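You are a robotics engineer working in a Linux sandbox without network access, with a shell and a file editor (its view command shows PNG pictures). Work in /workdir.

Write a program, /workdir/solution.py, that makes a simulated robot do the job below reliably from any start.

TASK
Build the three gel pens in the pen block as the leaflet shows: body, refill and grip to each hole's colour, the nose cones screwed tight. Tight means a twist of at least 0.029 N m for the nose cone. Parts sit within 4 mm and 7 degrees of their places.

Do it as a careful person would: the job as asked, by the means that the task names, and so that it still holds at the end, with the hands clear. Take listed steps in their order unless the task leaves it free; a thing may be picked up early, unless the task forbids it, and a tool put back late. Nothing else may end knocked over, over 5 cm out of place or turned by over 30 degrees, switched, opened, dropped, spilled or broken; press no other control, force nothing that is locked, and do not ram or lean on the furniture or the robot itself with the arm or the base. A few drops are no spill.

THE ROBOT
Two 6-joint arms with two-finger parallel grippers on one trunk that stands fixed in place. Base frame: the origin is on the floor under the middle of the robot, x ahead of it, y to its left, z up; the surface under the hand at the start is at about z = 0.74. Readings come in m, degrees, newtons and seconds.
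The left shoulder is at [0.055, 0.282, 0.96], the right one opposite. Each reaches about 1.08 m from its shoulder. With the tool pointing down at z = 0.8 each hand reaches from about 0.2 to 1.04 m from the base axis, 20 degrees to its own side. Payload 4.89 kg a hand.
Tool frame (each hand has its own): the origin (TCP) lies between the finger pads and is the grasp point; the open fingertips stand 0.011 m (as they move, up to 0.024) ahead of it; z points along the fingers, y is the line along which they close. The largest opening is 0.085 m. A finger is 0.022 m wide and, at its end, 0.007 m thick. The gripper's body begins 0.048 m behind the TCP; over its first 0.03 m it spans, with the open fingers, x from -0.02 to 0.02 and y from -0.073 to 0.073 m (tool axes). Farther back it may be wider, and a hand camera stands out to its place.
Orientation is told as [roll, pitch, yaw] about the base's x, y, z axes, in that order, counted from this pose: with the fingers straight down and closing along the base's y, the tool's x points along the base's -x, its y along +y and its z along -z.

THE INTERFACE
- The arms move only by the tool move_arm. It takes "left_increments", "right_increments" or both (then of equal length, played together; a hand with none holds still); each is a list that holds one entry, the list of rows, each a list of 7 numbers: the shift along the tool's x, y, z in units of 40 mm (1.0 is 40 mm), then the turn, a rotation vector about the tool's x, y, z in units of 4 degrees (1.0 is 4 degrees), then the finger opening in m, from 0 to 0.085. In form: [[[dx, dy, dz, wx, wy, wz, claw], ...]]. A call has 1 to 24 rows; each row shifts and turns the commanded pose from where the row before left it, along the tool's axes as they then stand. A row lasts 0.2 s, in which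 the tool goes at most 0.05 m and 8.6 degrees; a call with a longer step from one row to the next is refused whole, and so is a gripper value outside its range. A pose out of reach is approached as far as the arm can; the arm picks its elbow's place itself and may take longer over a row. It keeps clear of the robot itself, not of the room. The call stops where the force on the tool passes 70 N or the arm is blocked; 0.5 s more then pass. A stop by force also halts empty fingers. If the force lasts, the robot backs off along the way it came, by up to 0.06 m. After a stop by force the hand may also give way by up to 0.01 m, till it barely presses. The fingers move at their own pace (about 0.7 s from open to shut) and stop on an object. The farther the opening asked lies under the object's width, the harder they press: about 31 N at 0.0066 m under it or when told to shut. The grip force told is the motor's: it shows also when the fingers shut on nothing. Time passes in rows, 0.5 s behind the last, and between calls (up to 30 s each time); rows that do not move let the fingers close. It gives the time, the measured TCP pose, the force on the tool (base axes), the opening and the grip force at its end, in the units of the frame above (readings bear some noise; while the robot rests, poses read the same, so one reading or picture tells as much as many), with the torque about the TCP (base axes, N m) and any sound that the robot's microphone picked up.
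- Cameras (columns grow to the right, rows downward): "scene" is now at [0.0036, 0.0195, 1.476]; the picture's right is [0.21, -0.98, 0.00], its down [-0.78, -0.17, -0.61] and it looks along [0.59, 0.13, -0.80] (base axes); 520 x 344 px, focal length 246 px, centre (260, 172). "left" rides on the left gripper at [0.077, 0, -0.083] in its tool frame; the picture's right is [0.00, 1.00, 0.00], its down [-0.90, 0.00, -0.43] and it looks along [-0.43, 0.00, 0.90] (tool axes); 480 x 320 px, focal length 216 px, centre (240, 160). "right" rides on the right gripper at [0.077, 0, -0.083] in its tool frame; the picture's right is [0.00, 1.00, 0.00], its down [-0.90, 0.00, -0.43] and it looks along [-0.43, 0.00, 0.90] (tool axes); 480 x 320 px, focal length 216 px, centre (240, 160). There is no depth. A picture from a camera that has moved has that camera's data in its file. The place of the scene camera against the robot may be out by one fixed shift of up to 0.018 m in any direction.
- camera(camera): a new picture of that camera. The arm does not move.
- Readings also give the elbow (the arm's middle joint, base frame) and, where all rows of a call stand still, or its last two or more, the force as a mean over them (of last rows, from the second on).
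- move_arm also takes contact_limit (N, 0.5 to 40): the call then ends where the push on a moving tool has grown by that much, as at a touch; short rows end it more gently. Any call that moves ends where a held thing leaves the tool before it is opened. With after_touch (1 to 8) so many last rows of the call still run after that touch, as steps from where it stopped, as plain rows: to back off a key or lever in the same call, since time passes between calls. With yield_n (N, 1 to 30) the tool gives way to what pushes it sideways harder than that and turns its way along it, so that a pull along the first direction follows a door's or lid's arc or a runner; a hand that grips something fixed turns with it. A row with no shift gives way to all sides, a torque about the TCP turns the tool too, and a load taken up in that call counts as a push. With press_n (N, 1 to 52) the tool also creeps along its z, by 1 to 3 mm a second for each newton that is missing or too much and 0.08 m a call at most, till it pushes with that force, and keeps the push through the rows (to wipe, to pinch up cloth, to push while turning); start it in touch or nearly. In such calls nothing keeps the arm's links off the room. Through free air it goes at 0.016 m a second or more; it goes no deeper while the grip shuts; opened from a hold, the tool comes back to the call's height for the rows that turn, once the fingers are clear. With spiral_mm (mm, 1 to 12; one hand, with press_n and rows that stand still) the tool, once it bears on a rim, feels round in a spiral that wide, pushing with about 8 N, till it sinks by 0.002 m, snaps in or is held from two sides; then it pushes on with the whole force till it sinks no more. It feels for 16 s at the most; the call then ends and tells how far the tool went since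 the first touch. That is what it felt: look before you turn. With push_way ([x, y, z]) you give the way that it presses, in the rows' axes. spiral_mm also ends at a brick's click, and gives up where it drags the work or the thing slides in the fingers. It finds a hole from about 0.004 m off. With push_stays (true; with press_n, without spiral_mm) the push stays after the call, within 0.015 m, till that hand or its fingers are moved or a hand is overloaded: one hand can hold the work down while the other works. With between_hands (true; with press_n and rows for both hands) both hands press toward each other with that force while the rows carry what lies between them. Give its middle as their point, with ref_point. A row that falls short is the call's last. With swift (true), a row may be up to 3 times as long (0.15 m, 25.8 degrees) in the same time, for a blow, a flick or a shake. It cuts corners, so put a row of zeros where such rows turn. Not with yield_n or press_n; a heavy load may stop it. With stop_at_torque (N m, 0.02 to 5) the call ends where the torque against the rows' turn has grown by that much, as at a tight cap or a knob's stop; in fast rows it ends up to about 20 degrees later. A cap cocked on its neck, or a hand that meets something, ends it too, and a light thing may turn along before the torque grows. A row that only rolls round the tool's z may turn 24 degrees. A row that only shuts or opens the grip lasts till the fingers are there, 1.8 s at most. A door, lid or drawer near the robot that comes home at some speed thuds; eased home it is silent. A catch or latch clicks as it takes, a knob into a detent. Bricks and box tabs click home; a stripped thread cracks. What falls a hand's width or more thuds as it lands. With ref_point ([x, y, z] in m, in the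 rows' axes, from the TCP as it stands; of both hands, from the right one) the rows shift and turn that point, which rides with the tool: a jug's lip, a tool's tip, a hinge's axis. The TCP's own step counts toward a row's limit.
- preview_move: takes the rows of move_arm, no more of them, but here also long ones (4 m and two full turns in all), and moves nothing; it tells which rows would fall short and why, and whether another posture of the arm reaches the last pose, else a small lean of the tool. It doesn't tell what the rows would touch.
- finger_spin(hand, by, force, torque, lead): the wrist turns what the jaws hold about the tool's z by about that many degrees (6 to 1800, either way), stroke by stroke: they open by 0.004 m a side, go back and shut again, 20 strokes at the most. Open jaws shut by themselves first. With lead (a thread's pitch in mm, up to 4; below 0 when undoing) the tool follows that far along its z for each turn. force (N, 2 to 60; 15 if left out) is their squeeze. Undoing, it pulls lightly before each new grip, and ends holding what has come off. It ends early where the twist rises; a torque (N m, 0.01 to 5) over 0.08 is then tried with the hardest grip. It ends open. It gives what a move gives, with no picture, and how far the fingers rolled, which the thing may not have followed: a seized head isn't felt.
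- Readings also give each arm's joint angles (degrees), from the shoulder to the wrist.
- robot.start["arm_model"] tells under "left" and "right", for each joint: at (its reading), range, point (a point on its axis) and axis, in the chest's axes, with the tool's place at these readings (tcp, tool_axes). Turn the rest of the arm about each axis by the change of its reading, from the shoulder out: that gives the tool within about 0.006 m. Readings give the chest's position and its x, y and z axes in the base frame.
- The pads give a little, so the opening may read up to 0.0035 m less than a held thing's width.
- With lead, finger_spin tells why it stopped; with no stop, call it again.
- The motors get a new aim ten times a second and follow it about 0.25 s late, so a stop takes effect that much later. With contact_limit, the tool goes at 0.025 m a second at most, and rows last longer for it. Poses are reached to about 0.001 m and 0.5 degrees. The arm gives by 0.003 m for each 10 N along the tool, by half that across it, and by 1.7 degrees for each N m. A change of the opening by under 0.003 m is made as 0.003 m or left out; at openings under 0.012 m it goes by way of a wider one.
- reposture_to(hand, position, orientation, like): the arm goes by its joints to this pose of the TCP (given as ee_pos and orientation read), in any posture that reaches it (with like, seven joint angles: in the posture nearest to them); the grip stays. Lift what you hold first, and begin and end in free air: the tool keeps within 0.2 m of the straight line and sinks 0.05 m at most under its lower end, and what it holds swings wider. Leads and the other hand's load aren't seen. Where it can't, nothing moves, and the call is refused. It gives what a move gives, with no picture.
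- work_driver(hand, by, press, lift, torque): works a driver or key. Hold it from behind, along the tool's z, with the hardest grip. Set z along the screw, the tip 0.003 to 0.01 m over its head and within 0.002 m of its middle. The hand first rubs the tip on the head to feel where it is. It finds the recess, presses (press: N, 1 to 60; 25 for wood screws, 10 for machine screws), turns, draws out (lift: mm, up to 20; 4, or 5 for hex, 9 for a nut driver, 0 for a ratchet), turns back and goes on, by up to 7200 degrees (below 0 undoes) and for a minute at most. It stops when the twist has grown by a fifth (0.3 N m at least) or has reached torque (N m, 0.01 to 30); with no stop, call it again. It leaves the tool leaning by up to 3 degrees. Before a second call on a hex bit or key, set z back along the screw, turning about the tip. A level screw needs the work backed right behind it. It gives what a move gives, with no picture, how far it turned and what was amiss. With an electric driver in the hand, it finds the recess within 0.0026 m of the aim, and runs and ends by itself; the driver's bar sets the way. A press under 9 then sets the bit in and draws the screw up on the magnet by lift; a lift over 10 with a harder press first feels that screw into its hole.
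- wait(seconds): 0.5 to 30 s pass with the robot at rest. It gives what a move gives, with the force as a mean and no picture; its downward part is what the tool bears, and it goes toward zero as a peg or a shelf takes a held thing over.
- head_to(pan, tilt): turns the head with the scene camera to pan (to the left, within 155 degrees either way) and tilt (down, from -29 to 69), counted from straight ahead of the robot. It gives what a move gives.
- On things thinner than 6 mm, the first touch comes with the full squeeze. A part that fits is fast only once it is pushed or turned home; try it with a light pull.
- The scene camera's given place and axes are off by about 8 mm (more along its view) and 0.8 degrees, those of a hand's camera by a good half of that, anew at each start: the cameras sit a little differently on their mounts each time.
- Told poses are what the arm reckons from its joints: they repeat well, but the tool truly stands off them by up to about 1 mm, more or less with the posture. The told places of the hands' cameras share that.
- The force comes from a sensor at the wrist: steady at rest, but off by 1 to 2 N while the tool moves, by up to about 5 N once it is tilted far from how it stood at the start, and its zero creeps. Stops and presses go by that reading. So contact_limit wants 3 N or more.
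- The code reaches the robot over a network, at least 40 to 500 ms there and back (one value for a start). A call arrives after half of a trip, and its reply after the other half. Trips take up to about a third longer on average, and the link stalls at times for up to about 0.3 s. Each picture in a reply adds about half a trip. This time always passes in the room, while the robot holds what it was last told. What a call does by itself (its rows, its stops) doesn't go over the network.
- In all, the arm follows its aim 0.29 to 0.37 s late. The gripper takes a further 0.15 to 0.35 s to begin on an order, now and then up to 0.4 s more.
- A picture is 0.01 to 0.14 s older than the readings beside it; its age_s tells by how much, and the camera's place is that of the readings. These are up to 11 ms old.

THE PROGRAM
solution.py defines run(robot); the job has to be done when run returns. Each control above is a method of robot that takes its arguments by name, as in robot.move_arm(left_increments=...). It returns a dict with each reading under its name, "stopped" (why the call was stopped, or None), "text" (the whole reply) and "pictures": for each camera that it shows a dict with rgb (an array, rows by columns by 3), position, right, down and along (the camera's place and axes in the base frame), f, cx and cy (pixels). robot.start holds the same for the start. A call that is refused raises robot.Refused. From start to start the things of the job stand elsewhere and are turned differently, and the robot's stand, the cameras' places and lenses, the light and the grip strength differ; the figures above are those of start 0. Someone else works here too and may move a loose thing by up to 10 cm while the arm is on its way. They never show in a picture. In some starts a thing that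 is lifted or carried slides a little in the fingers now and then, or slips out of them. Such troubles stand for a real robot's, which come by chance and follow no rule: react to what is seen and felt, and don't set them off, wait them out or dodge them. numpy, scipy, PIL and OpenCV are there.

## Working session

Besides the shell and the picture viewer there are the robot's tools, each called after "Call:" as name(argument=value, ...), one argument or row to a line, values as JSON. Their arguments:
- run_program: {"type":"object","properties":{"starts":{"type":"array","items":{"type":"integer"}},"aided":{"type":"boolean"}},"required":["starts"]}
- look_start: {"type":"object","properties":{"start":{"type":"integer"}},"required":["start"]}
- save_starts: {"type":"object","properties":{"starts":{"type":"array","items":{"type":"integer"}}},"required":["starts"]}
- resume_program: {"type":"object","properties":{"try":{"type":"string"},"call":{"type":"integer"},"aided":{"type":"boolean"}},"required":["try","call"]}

Start 0 reads:
t: 0.0
left_ee_pos: [0.5402, 0.2693, 1.0327]
left_orientation: [0.0, 0.0, 0.0]
left_ft_force: [0.0, 0.0, 0.0]
left_moment: [0.0, 0.0, 0.0]
left_opening: 0.0851
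left_grasp_force: 0.1
left_joint angles: [2.0, 1.2, 0.0, 105.1, 106.3, 90.0, 2.0]
left_elbow: [0.0689, 0.413, 1.3851]
right_ee_pos: [0.5249, -0.2762, 1.0631]
right_orientation: [0.1, 0.0, 0.0]
right_ft_force: [0.0, 0.0, 0.0]
right_moment: [0.0, 0.0, 0.0]
right_opening: 0.0851
right_grasp_force: 0.0
right_joint angles: [1.1, -2.1, 0.0, 103.9, 101.7, 89.9, 1.1]
right_elbow: [0.044, -0.4129, 1.3851]
chest position: [0.0001, 0.0, 0.9601]
chest axes: [[1.0, 0.0, 0.0], [0.0, 1.0, 0.0], [0.0, 0.0, 1.0]]
head pan, tilt: [12.3, 52.7]
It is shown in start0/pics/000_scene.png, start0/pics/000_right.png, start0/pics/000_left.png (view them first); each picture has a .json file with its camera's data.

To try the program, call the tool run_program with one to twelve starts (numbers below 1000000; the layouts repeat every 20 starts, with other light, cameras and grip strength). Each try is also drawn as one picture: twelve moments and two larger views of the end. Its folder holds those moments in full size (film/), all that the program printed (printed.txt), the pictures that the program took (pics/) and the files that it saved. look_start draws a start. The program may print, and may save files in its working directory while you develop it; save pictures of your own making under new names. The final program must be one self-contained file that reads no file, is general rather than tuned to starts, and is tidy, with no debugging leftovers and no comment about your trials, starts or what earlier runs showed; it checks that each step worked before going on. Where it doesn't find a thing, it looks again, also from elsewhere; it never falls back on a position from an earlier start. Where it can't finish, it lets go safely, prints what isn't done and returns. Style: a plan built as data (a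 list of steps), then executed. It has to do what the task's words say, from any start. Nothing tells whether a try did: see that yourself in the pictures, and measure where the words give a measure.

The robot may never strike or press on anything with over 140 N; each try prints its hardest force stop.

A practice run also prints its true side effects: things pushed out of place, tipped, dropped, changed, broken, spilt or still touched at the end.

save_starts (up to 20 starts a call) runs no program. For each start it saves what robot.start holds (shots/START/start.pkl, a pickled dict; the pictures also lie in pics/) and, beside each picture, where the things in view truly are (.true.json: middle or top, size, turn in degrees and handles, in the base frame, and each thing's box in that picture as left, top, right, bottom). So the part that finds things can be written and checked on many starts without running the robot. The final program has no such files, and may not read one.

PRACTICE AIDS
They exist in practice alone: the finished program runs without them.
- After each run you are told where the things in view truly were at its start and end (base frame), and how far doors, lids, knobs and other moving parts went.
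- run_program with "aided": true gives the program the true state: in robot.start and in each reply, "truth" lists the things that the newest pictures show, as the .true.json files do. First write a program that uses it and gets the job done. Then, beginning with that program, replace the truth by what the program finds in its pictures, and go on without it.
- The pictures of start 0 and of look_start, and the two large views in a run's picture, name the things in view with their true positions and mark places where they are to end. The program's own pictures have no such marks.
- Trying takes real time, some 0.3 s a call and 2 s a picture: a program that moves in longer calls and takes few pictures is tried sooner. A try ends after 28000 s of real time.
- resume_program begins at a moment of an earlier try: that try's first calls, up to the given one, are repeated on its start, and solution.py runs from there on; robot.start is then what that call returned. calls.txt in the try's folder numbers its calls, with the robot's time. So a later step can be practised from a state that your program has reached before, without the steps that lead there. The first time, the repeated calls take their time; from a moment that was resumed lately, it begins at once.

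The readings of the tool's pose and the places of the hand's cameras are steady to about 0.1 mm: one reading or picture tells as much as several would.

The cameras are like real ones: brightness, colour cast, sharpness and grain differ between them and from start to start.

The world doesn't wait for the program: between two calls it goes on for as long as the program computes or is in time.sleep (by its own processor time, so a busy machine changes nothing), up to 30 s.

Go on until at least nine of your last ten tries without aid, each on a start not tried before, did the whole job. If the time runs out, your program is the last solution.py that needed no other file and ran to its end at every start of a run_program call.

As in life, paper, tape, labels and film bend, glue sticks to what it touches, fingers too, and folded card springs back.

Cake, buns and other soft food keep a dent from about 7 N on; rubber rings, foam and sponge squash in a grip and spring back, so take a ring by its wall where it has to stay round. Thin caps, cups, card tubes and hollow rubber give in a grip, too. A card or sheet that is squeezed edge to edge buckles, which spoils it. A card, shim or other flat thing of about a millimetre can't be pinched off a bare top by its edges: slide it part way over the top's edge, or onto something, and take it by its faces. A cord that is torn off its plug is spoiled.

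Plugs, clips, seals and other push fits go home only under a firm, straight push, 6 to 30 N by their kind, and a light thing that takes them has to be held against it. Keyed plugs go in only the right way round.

```bash
cd /workdir; ls -laR . | head -50; cat start0/pics/*.json; nproc; free -g; python3 -c "import numpy, scipy, cv2, PIL; print(numpy.__version__, scipy.__version__, cv2.__version__, PIL.__version__)"
```

```text
.:
total 16
drwxr-xr-x  4 agent agent 4096 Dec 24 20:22 .
drwxr-xr-x 22 root  root  4096 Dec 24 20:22 ..
drwxr-xr-x  2 agent agent 4096 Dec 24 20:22 pics
drwxr-xr-x  3 agent agent 4096 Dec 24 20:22 start0

./pics:
total 8
drwxr-xr-x 2 agent agent 4096 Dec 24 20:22 .
drwxr-xr-x 4 agent agent 4096 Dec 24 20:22 ..

./start0:
total 12
drwxr-xr-x 3 agent agent 4096 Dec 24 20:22 .
drwxr-xr-x 4 agent agent 4096 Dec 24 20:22 ..
drwxr-xr-x 2 agent agent 4096 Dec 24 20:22 pics

./start0/pics:
total 792
drwxr-xr-x 2 agent agent   4096 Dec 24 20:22 .
drwxr-xr-x 3 agent agent   4096 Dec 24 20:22 ..
-rw-r--r-- 1 agent agent    193 Jan  1  1970 000_left.json
-rw-r--r-- 1 agent agent 252560 Jan  1  1970 000_left.png
-rw-r--r-- 1 agent agent    196 Jan  1  1970 000_right.json
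-rw-r--r-- 1 agent agent 242700 Jan  1  1970 000_right.png
-rw-r--r-- 1 agent agent    197 Jan  1  1970 000_scene.json
-rw-r--r-- 1 agent agent 288521 Jan  1  1970 000_scene.png
{"position": [0.4636, 0.2695, 1.1151], "right": [0.0006, 1.0, 0.0013], "down": [0.9033, -0.0011, 0.429], "along": [0.429, 0.0009, -0.9033], "f": 215.7, "cx": 240.0, "cy": 160.0, "age_s": 0.016}{"position": [0.4491, -0.2763, 1.1447], "right": [0.0001, 1.0, 0.0046], "down": [0.9035, -0.0021, 0.4287], "along": [0.4288, 0.0041, -0.9034], "f": 215.7, "cx": 240.0, "cy": 160.0, "age_s": 0.025}{"position": [0.0036, 0.0195, 1.476], "right": [0.2129, -0.9771, 0.0], "down": [-0.7768, -0.1693, -0.6065], "along": [0.5926, 0.1292, -0.7951], "f": 245.9, "cx": 260.0, "cy": 172.0, "age_s": 0.035}2
               total        used        free      shared  buff/cache   available
Mem:               3           0           3           0           0           3
Swap:              0           0           0
2.3.5 1.16.1 4.12.0 12.3.0
```

View /workdir/start0/pics/000_scene.png

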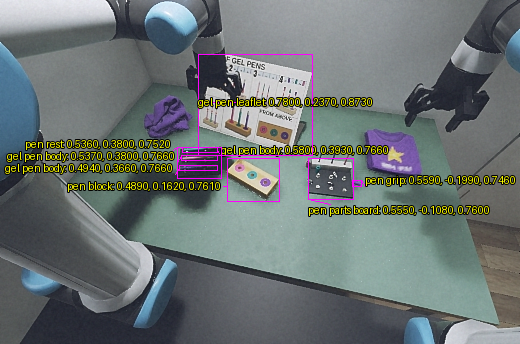

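View /workdir/start0/pics/000_right.png

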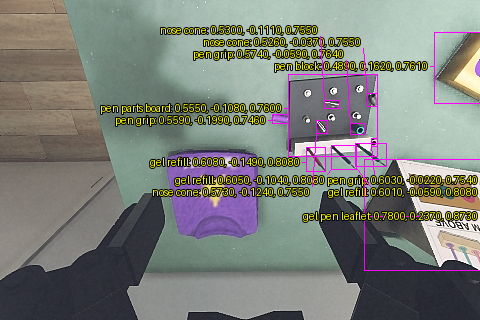

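View /workdir/start0/pics/000_left.png

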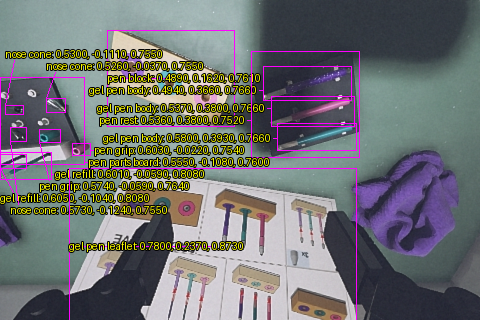

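Call:
save_starts(
  starts=[0,1,2,3,4,5,6,7,8,9,10,11,12,13,14,15,16,17,18,19],
)

```text
shots/0: start.pkl, pics/000_scene.true.json, pics/000_right.true.json, pics/000_left.true.json
shots/1: start.pkl, pics/000_scene.true.json, pics/000_right.true.json, pics/000_left.true.json
shots/2: start.pkl, pics/000_scene.true.json, pics/000_right.true.json, pics/000_left.true.json
shots/3: start.pkl, pics/000_scene.true.json, pics/000_right.true.json, pics/000_left.true.json
shots/4: start.pkl, pics/000_scene.true.json, pics/000_right.true.json, pics/000_left.true.json
shots/5: start.pkl, pics/000_scene.true.json, pics/000_right.true.json, pics/000_left.true.json
shots/6: start.pkl, pics/000_scene.true.json, pics/000_right.true.json, pics/000_left.true.json
shots/7: start.pkl, pics/000_scene.true.json, pics/000_right.true.json, pics/000_left.true.json
shots/8: start.pkl, pics/000_scene.true.json, pics/000_right.true.json, pics/000_left.true.json
shots/9: start.pkl, pics/000_scene.true.json, pics/000_right.true.json, pics/000_left.true.json
shots/10: start.pkl, pics/000_scene.true.json, pics/000_right.true.json, pics/000_left.true.json
shots/11: start.pkl, pics/000_scene.true.json, pics/000_right.true.json, pics/000_left.true.json
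shots/12: start.pkl, pics/000_scene.true.json, pics/000_right.true.json, pics/000_left.true.json
shots/13: start.pkl, pics/000_scene.true.json, pics/000_right.true.json, pics/000_left.true.json
shots/14: start.pkl, pics/000_scene.true.json, pics/000_right.true.json, pics/000_left.true.json
shots/15: start.pkl, pics/000_scene.true.json, pics/000_right.true.json, pics/000_left.true.json
shots/16: start.pkl, pics/000_scene.true.json, pics/000_right.true.json, pics/000_left.true.json
shots/17: start.pkl, pics/000_scene.true.json, pics/000_right.true.json, pics/000_left.true.json
shots/18: start.pkl, pics/000_scene.true.json, pics/000_right.true.json, pics/000_left.true.json
shots/19: start.pkl, pics/000_scene.true.json, pics/000_right.true.json, pics/000_left.true.json
```

```bash
cd /workdir; ls shots/0/pics; for c in scene left right; do cat shots/0/pics/000_$c.true.json; echo; echo; done; python3 -c "
import pickle
s=pickle.load(open('shots/0/start.pkl','rb'))
for k,v in s.items():
    if k=='pictures':
        for c,p in v.items(): print(c,{a:(b if a!='rgb' else b.shape) for a,b in p.items()})
    else: print(k,':',v)
"
```

```text
000_left.json
000_left.png
000_left.true.json
000_right.json
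000_right.png
000_right.true.json
000_scene.json
000_scene.png
000_scene.true.json
{"time_s": 0.0, "things": [{"name": "pen block", "centre": [0.489, 0.162, 0.761], "size": [0.172, 0.077, 0.042], "yaw": -112.0, "tilt": 0, "foot_top_z": [0.74, 0.782], "box": [227, 158, 279, 201]}, {"name": "gel pen body", "centre": [0.537, 0.38, 0.766], "size": [0.012, 0.011, 0.132], "yaw": -162.0, "tilt": 90, "foot_top_z": [0.76, 0.772], "box": [181, 155, 217, 160]}, {"name": "gel refill", "centre": [0.608, -0.149, 0.808], "size": [0.006, 0.006, 0.111], "yaw": 94.0, "tilt": 0, "foot_top_z": [0.753, 0.864]}, {"name": "pen grip", "centre": [0.603, -0.022, 0.754], "size": [0.013, 0.013, 0.028], "yaw": 124.0, "tilt": 0, "foot_top_z": [0.74, 0.768]}, {"name": "gel pen body", "centre": [0.58, 0.393, 0.766], "size": [0.012, 0.011, 0.132], "yaw": -162.0, "tilt": 90, "foot_top_z": [0.76, 0.772], "box": [182, 147, 217, 152]}, {"name": "gel refill", "centre": [0.601, -0.059, 0.808], "size": [0.006, 0.006, 0.111], "yaw": 94.0, "tilt": 0, "foot_top_z": [0.753, 0.864]}, {"name": "pen grip", "centre": [0.574, -0.059, 0.764], "size": [0.013, 0.013, 0.028], "yaw": 90.0, "tilt": 0, "foot_top_z": [0.75, 0.778]}, {"name": "gel pen body", "centre": [0.494, 0.366, 0.766], "size": [0.012, 0.011, 0.132], "yaw": -162.0, "tilt": 90, "foot_top_z": [0.76, 0.772], "box": [179, 165, 217, 170]}, {"name": "gel refill", "centre": [0.605, -0.104, 0.808], "size": [0.006, 0.006, 0.111], "yaw": 94.0, "tilt": 0, "foot_top_z": [0.753, 0.864]}, {"name": "pen grip", "centre": [0.559, -0.199, 0.746], "size": [0.013, 0.013, 0.028], "yaw": -11.0, "tilt": 90, "foot_top_z": [0.737, 0.755], "box": [352, 180, 361, 186]}, {"name": "nose cone", "centre": [0.526, -0.037, 0.755], "size": [0.013, 0.012, 0.022], "yaw": 128.0, "tilt": 103, "foot_top_z":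 [0.747, 0.764]}, {"name": "nose cone", "centre": [0.53, -0.111, 0.755], "size": [0.013, 0.012, 0.022], "yaw": -178.0, "tilt": 103, "foot_top_z": [0.744, 0.766]}, {"name": "nose cone", "centre": [0.573, -0.124, 0.755], "size": [0.013, 0.012, 0.022], "yaw": -53.0, "tilt": 103, "foot_top_z": [0.747, 0.764]}, {"name": "pen rest", "centre": [0.536, 0.38, 0.752], "size": [0.16, 0.135, 0.024], "yaw": -72.0, "tilt": 0, "foot_top_z": [0.74, 0.764], "box": [177, 147, 221, 178]}, {"name": "gel pen leaflet", "centre": [0.78, 0.237, 0.873], "size": [0.42, 0.193, 0.265], "yaw": -101.0, "tilt": 0, "foot_top_z": [0.74, 1.005], "box": [198, 54, 312, 155]}, {"name": "pen parts board", "centre": [0.555, -0.108, 0.76], "size": [0.15, 0.135, 0.04], "yaw": -86.0, "tilt": 0, "foot_top_z": [0.74, 0.78], "box": [308, 158, 353, 199]}]}

{"time_s": 0.0, "things": [{"name": "pen block", "centre": [0.489, 0.162, 0.761], "size": [0.172, 0.077, 0.042], "yaw": -112.0, "tilt": 0, "foot_top_z": [0.74, 0.782], "box": [107, 30, 234, 126]}, {"name": "gel pen body", "centre": [0.537, 0.38, 0.766], "size": [0.012, 0.011, 0.132], "yaw": -162.0, "tilt": 90, "foot_top_z": [0.76, 0.772], "box": [271, 96, 354, 126]}, {"name": "gel refill", "centre": [0.608, -0.149, 0.808], "size": [0.006, 0.006, 0.111], "yaw": 94.0, "tilt": 0, "foot_top_z": [0.753, 0.864]}, {"name": "pen grip", "centre": [0.603, -0.022, 0.754], "size": [0.013, 0.013, 0.028], "yaw": 124.0, "tilt": 0, "foot_top_z": [0.74, 0.768], "box": [72, 143, 90, 155]}, {"name": "gel pen body", "centre": [0.58, 0.393, 0.766], "size": [0.012, 0.011, 0.132], "yaw": -162.0, "tilt": 90, "foot_top_z": [0.76, 0.772], "box": [277, 123, 356, 150]}, {"name": "gel refill", "centre": [0.601, -0.059, 0.808], "size": [0.006, 0.006, 0.111], "yaw": 94.0, "tilt": 0, "foot_top_z":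 [0.753, 0.864], "box": [0, 152, 51, 179]}, {"name": "pen grip", "centre": [0.574, -0.059, 0.764], "size": [0.013, 0.013, 0.028], "yaw": 90.0, "tilt": 0, "foot_top_z": [0.75, 0.778], "box": [39, 129, 60, 142]}, {"name": "gel pen body", "centre": [0.494, 0.366, 0.766], "size": [0.012, 0.011, 0.132], "yaw": -162.0, "tilt": 90, "foot_top_z": [0.76, 0.772], "box": [263, 66, 351, 100]}, {"name": "gel refill", "centre": [0.605, -0.104, 0.808], "size": [0.006, 0.006, 0.111], "yaw": 94.0, "tilt": 0, "foot_top_z": [0.753, 0.864], "box": [0, 154, 26, 168]}, {"name": "pen grip", "centre": [0.559, -0.199, 0.746], "size": [0.013, 0.013, 0.028], "yaw": -11.0, "tilt": 90, "foot_top_z": [0.737, 0.755]}, {"name": "nose cone", "centre": [0.526, -0.037, 0.755], "size": [0.013, 0.012, 0.022], "yaw": 128.0, "tilt": 103, "foot_top_z": [0.747, 0.764], "box": [46, 98, 65, 112]}, {"name": "nose cone", "centre": [0.53, -0.111, 0.755], "size": [0.013, 0.012, 0.022], "yaw": -178.0, "tilt": 103, "foot_top_z": [0.744, 0.766], "box": [5, 105, 23, 114]}, {"name": "nose cone", "centre": [0.573, -0.124, 0.755], "size": [0.013, 0.012, 0.022], "yaw": -53.0, "tilt": 103, "foot_top_z": [0.747, 0.764], "box": [10, 127, 26, 141]}, {"name": "pen rest", "centre": [0.536, 0.38, 0.752], "size": [0.16, 0.135, 0.024], "yaw": -72.0, "tilt": 0, "foot_top_z": [0.74, 0.764], "box": [251, 51, 359, 157]}, {"name": "gel pen leaflet", "centre": [0.78, 0.237, 0.873], "size": [0.42, 0.193, 0.265], "yaw": -101.0, "tilt": 0, "foot_top_z": [0.74, 1.005], "box": [69, 168, 356, 320]}, {"name": "pen parts board", "centre": [0.555, -0.108, 0.76], "size": [0.15, 0.135, 0.04], "yaw": -86.0, "tilt": 0, "foot_top_z": [0.74, 0.78], "box": [0, 77, 84, 164]}]}

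{"time_s": 0.0, "things": [{"name": "pen block", "centre": [0.489, 0.162, 0.761], "size": [0.172, 0.077, 0.042], "yaw": -112.0, "tilt": 0, "foot_top_z": [0.74, 0.782], "box": [434, 32, 480, 103]}, {"name": "gel pen body", "centre": [0.537, 0.38, 0.766], "size": [0.012, 0.011, 0.132], "yaw": -162.0, "tilt": 90, "foot_top_z": [0.76, 0.772]}, {"name": "gel refill", "centre": [0.608, -0.149, 0.808], "size": [0.006, 0.006, 0.111], "yaw": 94.0, "tilt": 0, "foot_top_z": [0.753, 0.864], "box": [306, 147, 325, 171]}, {"name": "pen grip", "centre": [0.603, -0.022, 0.754], "size": [0.013, 0.013, 0.028], "yaw": 124.0, "tilt": 0, "foot_top_z": [0.74, 0.768], "box": [371, 138, 377, 146]}, {"name": "gel pen body", "centre": [0.58, 0.393, 0.766], "size": [0.012, 0.011, 0.132], "yaw": -162.0, "tilt": 90, "foot_top_z": [0.76, 0.772]}, {"name": "gel refill", "centre": [0.601, -0.059, 0.808], "size": [0.006, 0.006, 0.111], "yaw": 94.0, "tilt": 0, "foot_top_z": [0.753, 0.864], "box": [355, 143, 386, 166]}, {"name": "pen grip", "centre": [0.574, -0.059, 0.764], "size": [0.013, 0.013, 0.028], "yaw": 90.0, "tilt": 0, "foot_top_z": [0.75, 0.778], "box": [350, 123, 364, 134]}, {"name": "gel pen body", "centre": [0.494, 0.366, 0.766], "size": [0.012, 0.011, 0.132], "yaw": -162.0, "tilt": 90, "foot_top_z": [0.76, 0.772]}, {"name": "gel refill", "centre": [0.605, -0.104, 0.808], "size": [0.006, 0.006, 0.111], "yaw": 94.0, "tilt": 0, "foot_top_z": [0.753, 0.864], "box": [331, 145, 356, 169]}, {"name": "pen grip", "centre": [0.559, -0.199, 0.746], "size": [0.013, 0.013, 0.028], "yaw": -11.0, "tilt": 90, "foot_top_z": [0.737, 0.755], "box": [272, 114, 288, 123]}, {"name": "nose cone", "centre": [0.526, -0.037, 0.755], "size": [0.013, 0.012, 0.022], "yaw": 128.0, "tilt": 103, "foot_top_z": [0.747, 0.764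], "box": [367, 93, 377, 106]}, {"name": "nose cone", "centre": [0.53, -0.111, 0.755], "size": [0.013, 0.012, 0.022], "yaw": -178.0, "tilt": 103, "foot_top_z": [0.744, 0.766], "box": [324, 100, 339, 108]}, {"name": "nose cone", "centre": [0.573, -0.124, 0.755], "size": [0.013, 0.012, 0.022], "yaw": -53.0, "tilt": 103, "foot_top_z": [0.747, 0.764], "box": [316, 120, 327, 133]}, {"name": "pen rest", "centre": [0.536, 0.38, 0.752], "size": [0.16, 0.135, 0.024], "yaw": -72.0, "tilt": 0, "foot_top_z": [0.74, 0.764]}, {"name": "gel pen leaflet", "centre": [0.78, 0.237, 0.873], "size": [0.42, 0.193, 0.265], "yaw": -101.0, "tilt": 0, "foot_top_z": [0.74, 1.005], "box": [364, 159, 480, 270]}, {"name": "pen parts board", "centre": [0.555, -0.108, 0.76], "size": [0.15, 0.135, 0.04], "yaw": -86.0, "tilt": 0, "foot_top_z": [0.74, 0.78], "box": [288, 74, 377, 156]}]}

stopped : None
text : t: 0.0
left_ee_pos: [0.5402, 0.2693, 1.0327]
left_orientation: [0.0, 0.0, 0.0]
left_ft_force: [0.0, 0.0, 0.0]
left_moment: [0.0, 0.0, 0.0]
left_opening: 0.0851
left_grasp_force: 0.1
left_joint angles: [2.0, 1.2, 0.0, 105.1, 106.3, 90.0, 2.0]
left_elbow: [0.0689, 0.413, 1.3851]
right_ee_pos: [0.5249, -0.2762, 1.0631]
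right_orientation: [0.1, 0.0, 0.0]
right_ft_force: [0.0, 0.0, 0.0]
right_moment: [0.0, 0.0, 0.0]
right_opening: 0.0851
right_grasp_force: 0.0
right_joint angles: [1.1, -2.1, 0.0, 103.9, 101.7, 89.9, 1.1]
right_elbow: [0.044, -0.4129, 1.3851]
chest position: [0.0001, 0.0, 0.9601]
chest axes: [[1.0, 0.0, 0.0], [0.0, 1.0, 0.0], [0.0, 0.0, 1.0]]
head pan, tilt: [12.3, 52.7]
t : 0.0
left_ee_pos : [0.5402, 0.2693, 1.0327]
left_orientation : [0.0, 0.0, 0.0]
left_ft_force : [0.0, 0.0, 0.0]
left_moment : [0.0, 0.0, 0.0]
left_opening : 0.0851
left_grasp_force : 0.1
left_joint angles : [2.0, 1.2, 0.0, 105.1, 106.3, 90.0, 2.0]
left_elbow : [0.0689, 0.413, 1.3851]
right_ee_pos : [0.5249, -0.2762, 1.0631]
right_orientation : [0.1, 0.0, 0.0]
right_ft_force : [0.0, 0.0, 0.0]
right_moment : [0.0, 0.0, 0.0]
right_opening : 0.0851
right_grasp_force : 0.0
right_joint angles : [1.1, -2.1, 0.0, 103.9, 101.7, 89.9, 1.1]
right_elbow : [0.044, -0.4129, 1.3851]
chest position : [0.0001, 0.0, 0.9601]
chest axes : [[1.0, 0.0, 0.0], [0.0, 1.0, 0.0], [0.0, 0.0, 1.0]]
head pan, tilt : [12.3, 52.7]
scene {'position': array([0.0036, 0.0195, 1.476 ]), 'right': array([ 0.2129, -0.9771,  0.    ]), 'down': array([-0.7768, -0.1693, -0.6065]), 'along': array([ 0.5926,  0.1292, -0.7951]), 'f': 245.9, 'cx': 260.0, 'cy': 172.0, 'age_s': 0.035, 'rgb': (344, 520, 3)}
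right {'position': array([ 0.4491, -0.2763,  1.1447]), 'right': array([1.0e-04, 1.0e+00, 4.6e-03]), 'down': array([ 0.9035, -0.0021,  0.4287]), 'along': array([ 0.4288,  0.0041, -0.9034]), 'f': 215.7, 'cx': 240.0, 'cy': 160.0, 'age_s': 0.025, 'rgb': (320, 480, 3)}
left {'position': array([0.4636, 0.2695, 1.1151]), 'right': array([6.0e-04, 1.0e+00, 1.3e-03]), 'down': array([ 0.9033, -0.0011,  0.429 ]), 'along': array([ 4.290e-01,  9.000e-04, -9.033e-01]), 'f': 215.7, 'cx': 240.0, 'cy': 160.0, 'age_s': 0.016, 'rgb': (320, 480, 3)}
arm_model : {'left': {'at': [1.97, 1.23, 0.0, 105.07, 106.26, 89.96, 1.96], 'range': [[-170.0, 170.0], [-95.0, 112.0], [0.0, 0.0], [2.0, 164.0], [-66.0, 273.0], [-170.0, 170.0], [-175.0, 175.0]], 'point': [[0.06, 0.42, 0.0], [0.0553, 0.2821, 0.0], [0.0553, 0.2821, 0.0], [0.0689, 0.4127, 0.4249], [0.4449, 0.3998, 0.3149], [0.4406, 0.2728, 0.3149], [0.5404, 0.2694, 0.2148]], 'axis': [[0.0, 0.0, -1.0], [0.0343, 0.9994, 0.0], [0.0, 0.0, 0.0], [0.0343, 0.9994, 0.0], [-0.0343, -0.9994, 0.0], [0.9994, -0.0343, -0.0007], [0.0007, 0.0007, 1.0]], 'slides': [False, False, False, False, False, False, False], 'tcp': [0.5403, 0.2693, 0.0728], 'tool_axes': [[-1.0, 0.0001, 0.0007], [0.0001, 1.0, -0.0007], [-0.0007, -0.0007, -1.0]]}, 'right': {'at': [1.13, -2.15, 0.0, 103.85, 101.67, 89.85, 1.1], 'range': [[-170.0, 170.0], [-95.0, 112.0], [0.0, 0.0], [2.0, 164.0], [-66.0, 273.0], [-170.0, 170.0], [-175.0, 175.0]], 'point': [[0.06, -0.42, 0.0], [0.0573, -0.282, 0.0], [0.0573, -0.282, 0.0], [0.0439, -0.4133, 0.4247], [0.4277, -0.4057, 0.3452], [0.4252, -0.2788, 0.3452], [0.5251, -0.2765, 0.2451]], 'axis': [[0.0, 0.0, 1.0], [-0.0198, 0.9998, 0.0], [0.0, 0.0, 0.0], [-0.0198, 0.9998, 0.0], [0.0198, -0.9998, 0.0], [-0.9998, -0.0198, 0.0006], [-0.0007, 0.0025, -1.0]], 'slides':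 [False, False, False, False, False, False, False], 'tcp': [0.525, -0.2762, 0.1031], 'tool_axes': [[-1.0, -0.0005, 0.0007], [-0.0005, 1.0, 0.0025], [-0.0007, 0.0025, -1.0]]}}
```

```bash
cd /workdir; mkdir -p view; python3 -c "
from PIL import Image
for c in ['scene','left','right']:
    im=Image.open(f'shots/0/pics/000_{c}.png'); im=im.resize((im.width*3,im.height*3),Image.LANCZOS); im.save(f'view/s0_{c}.png')
"
```

```text
(no output)
```

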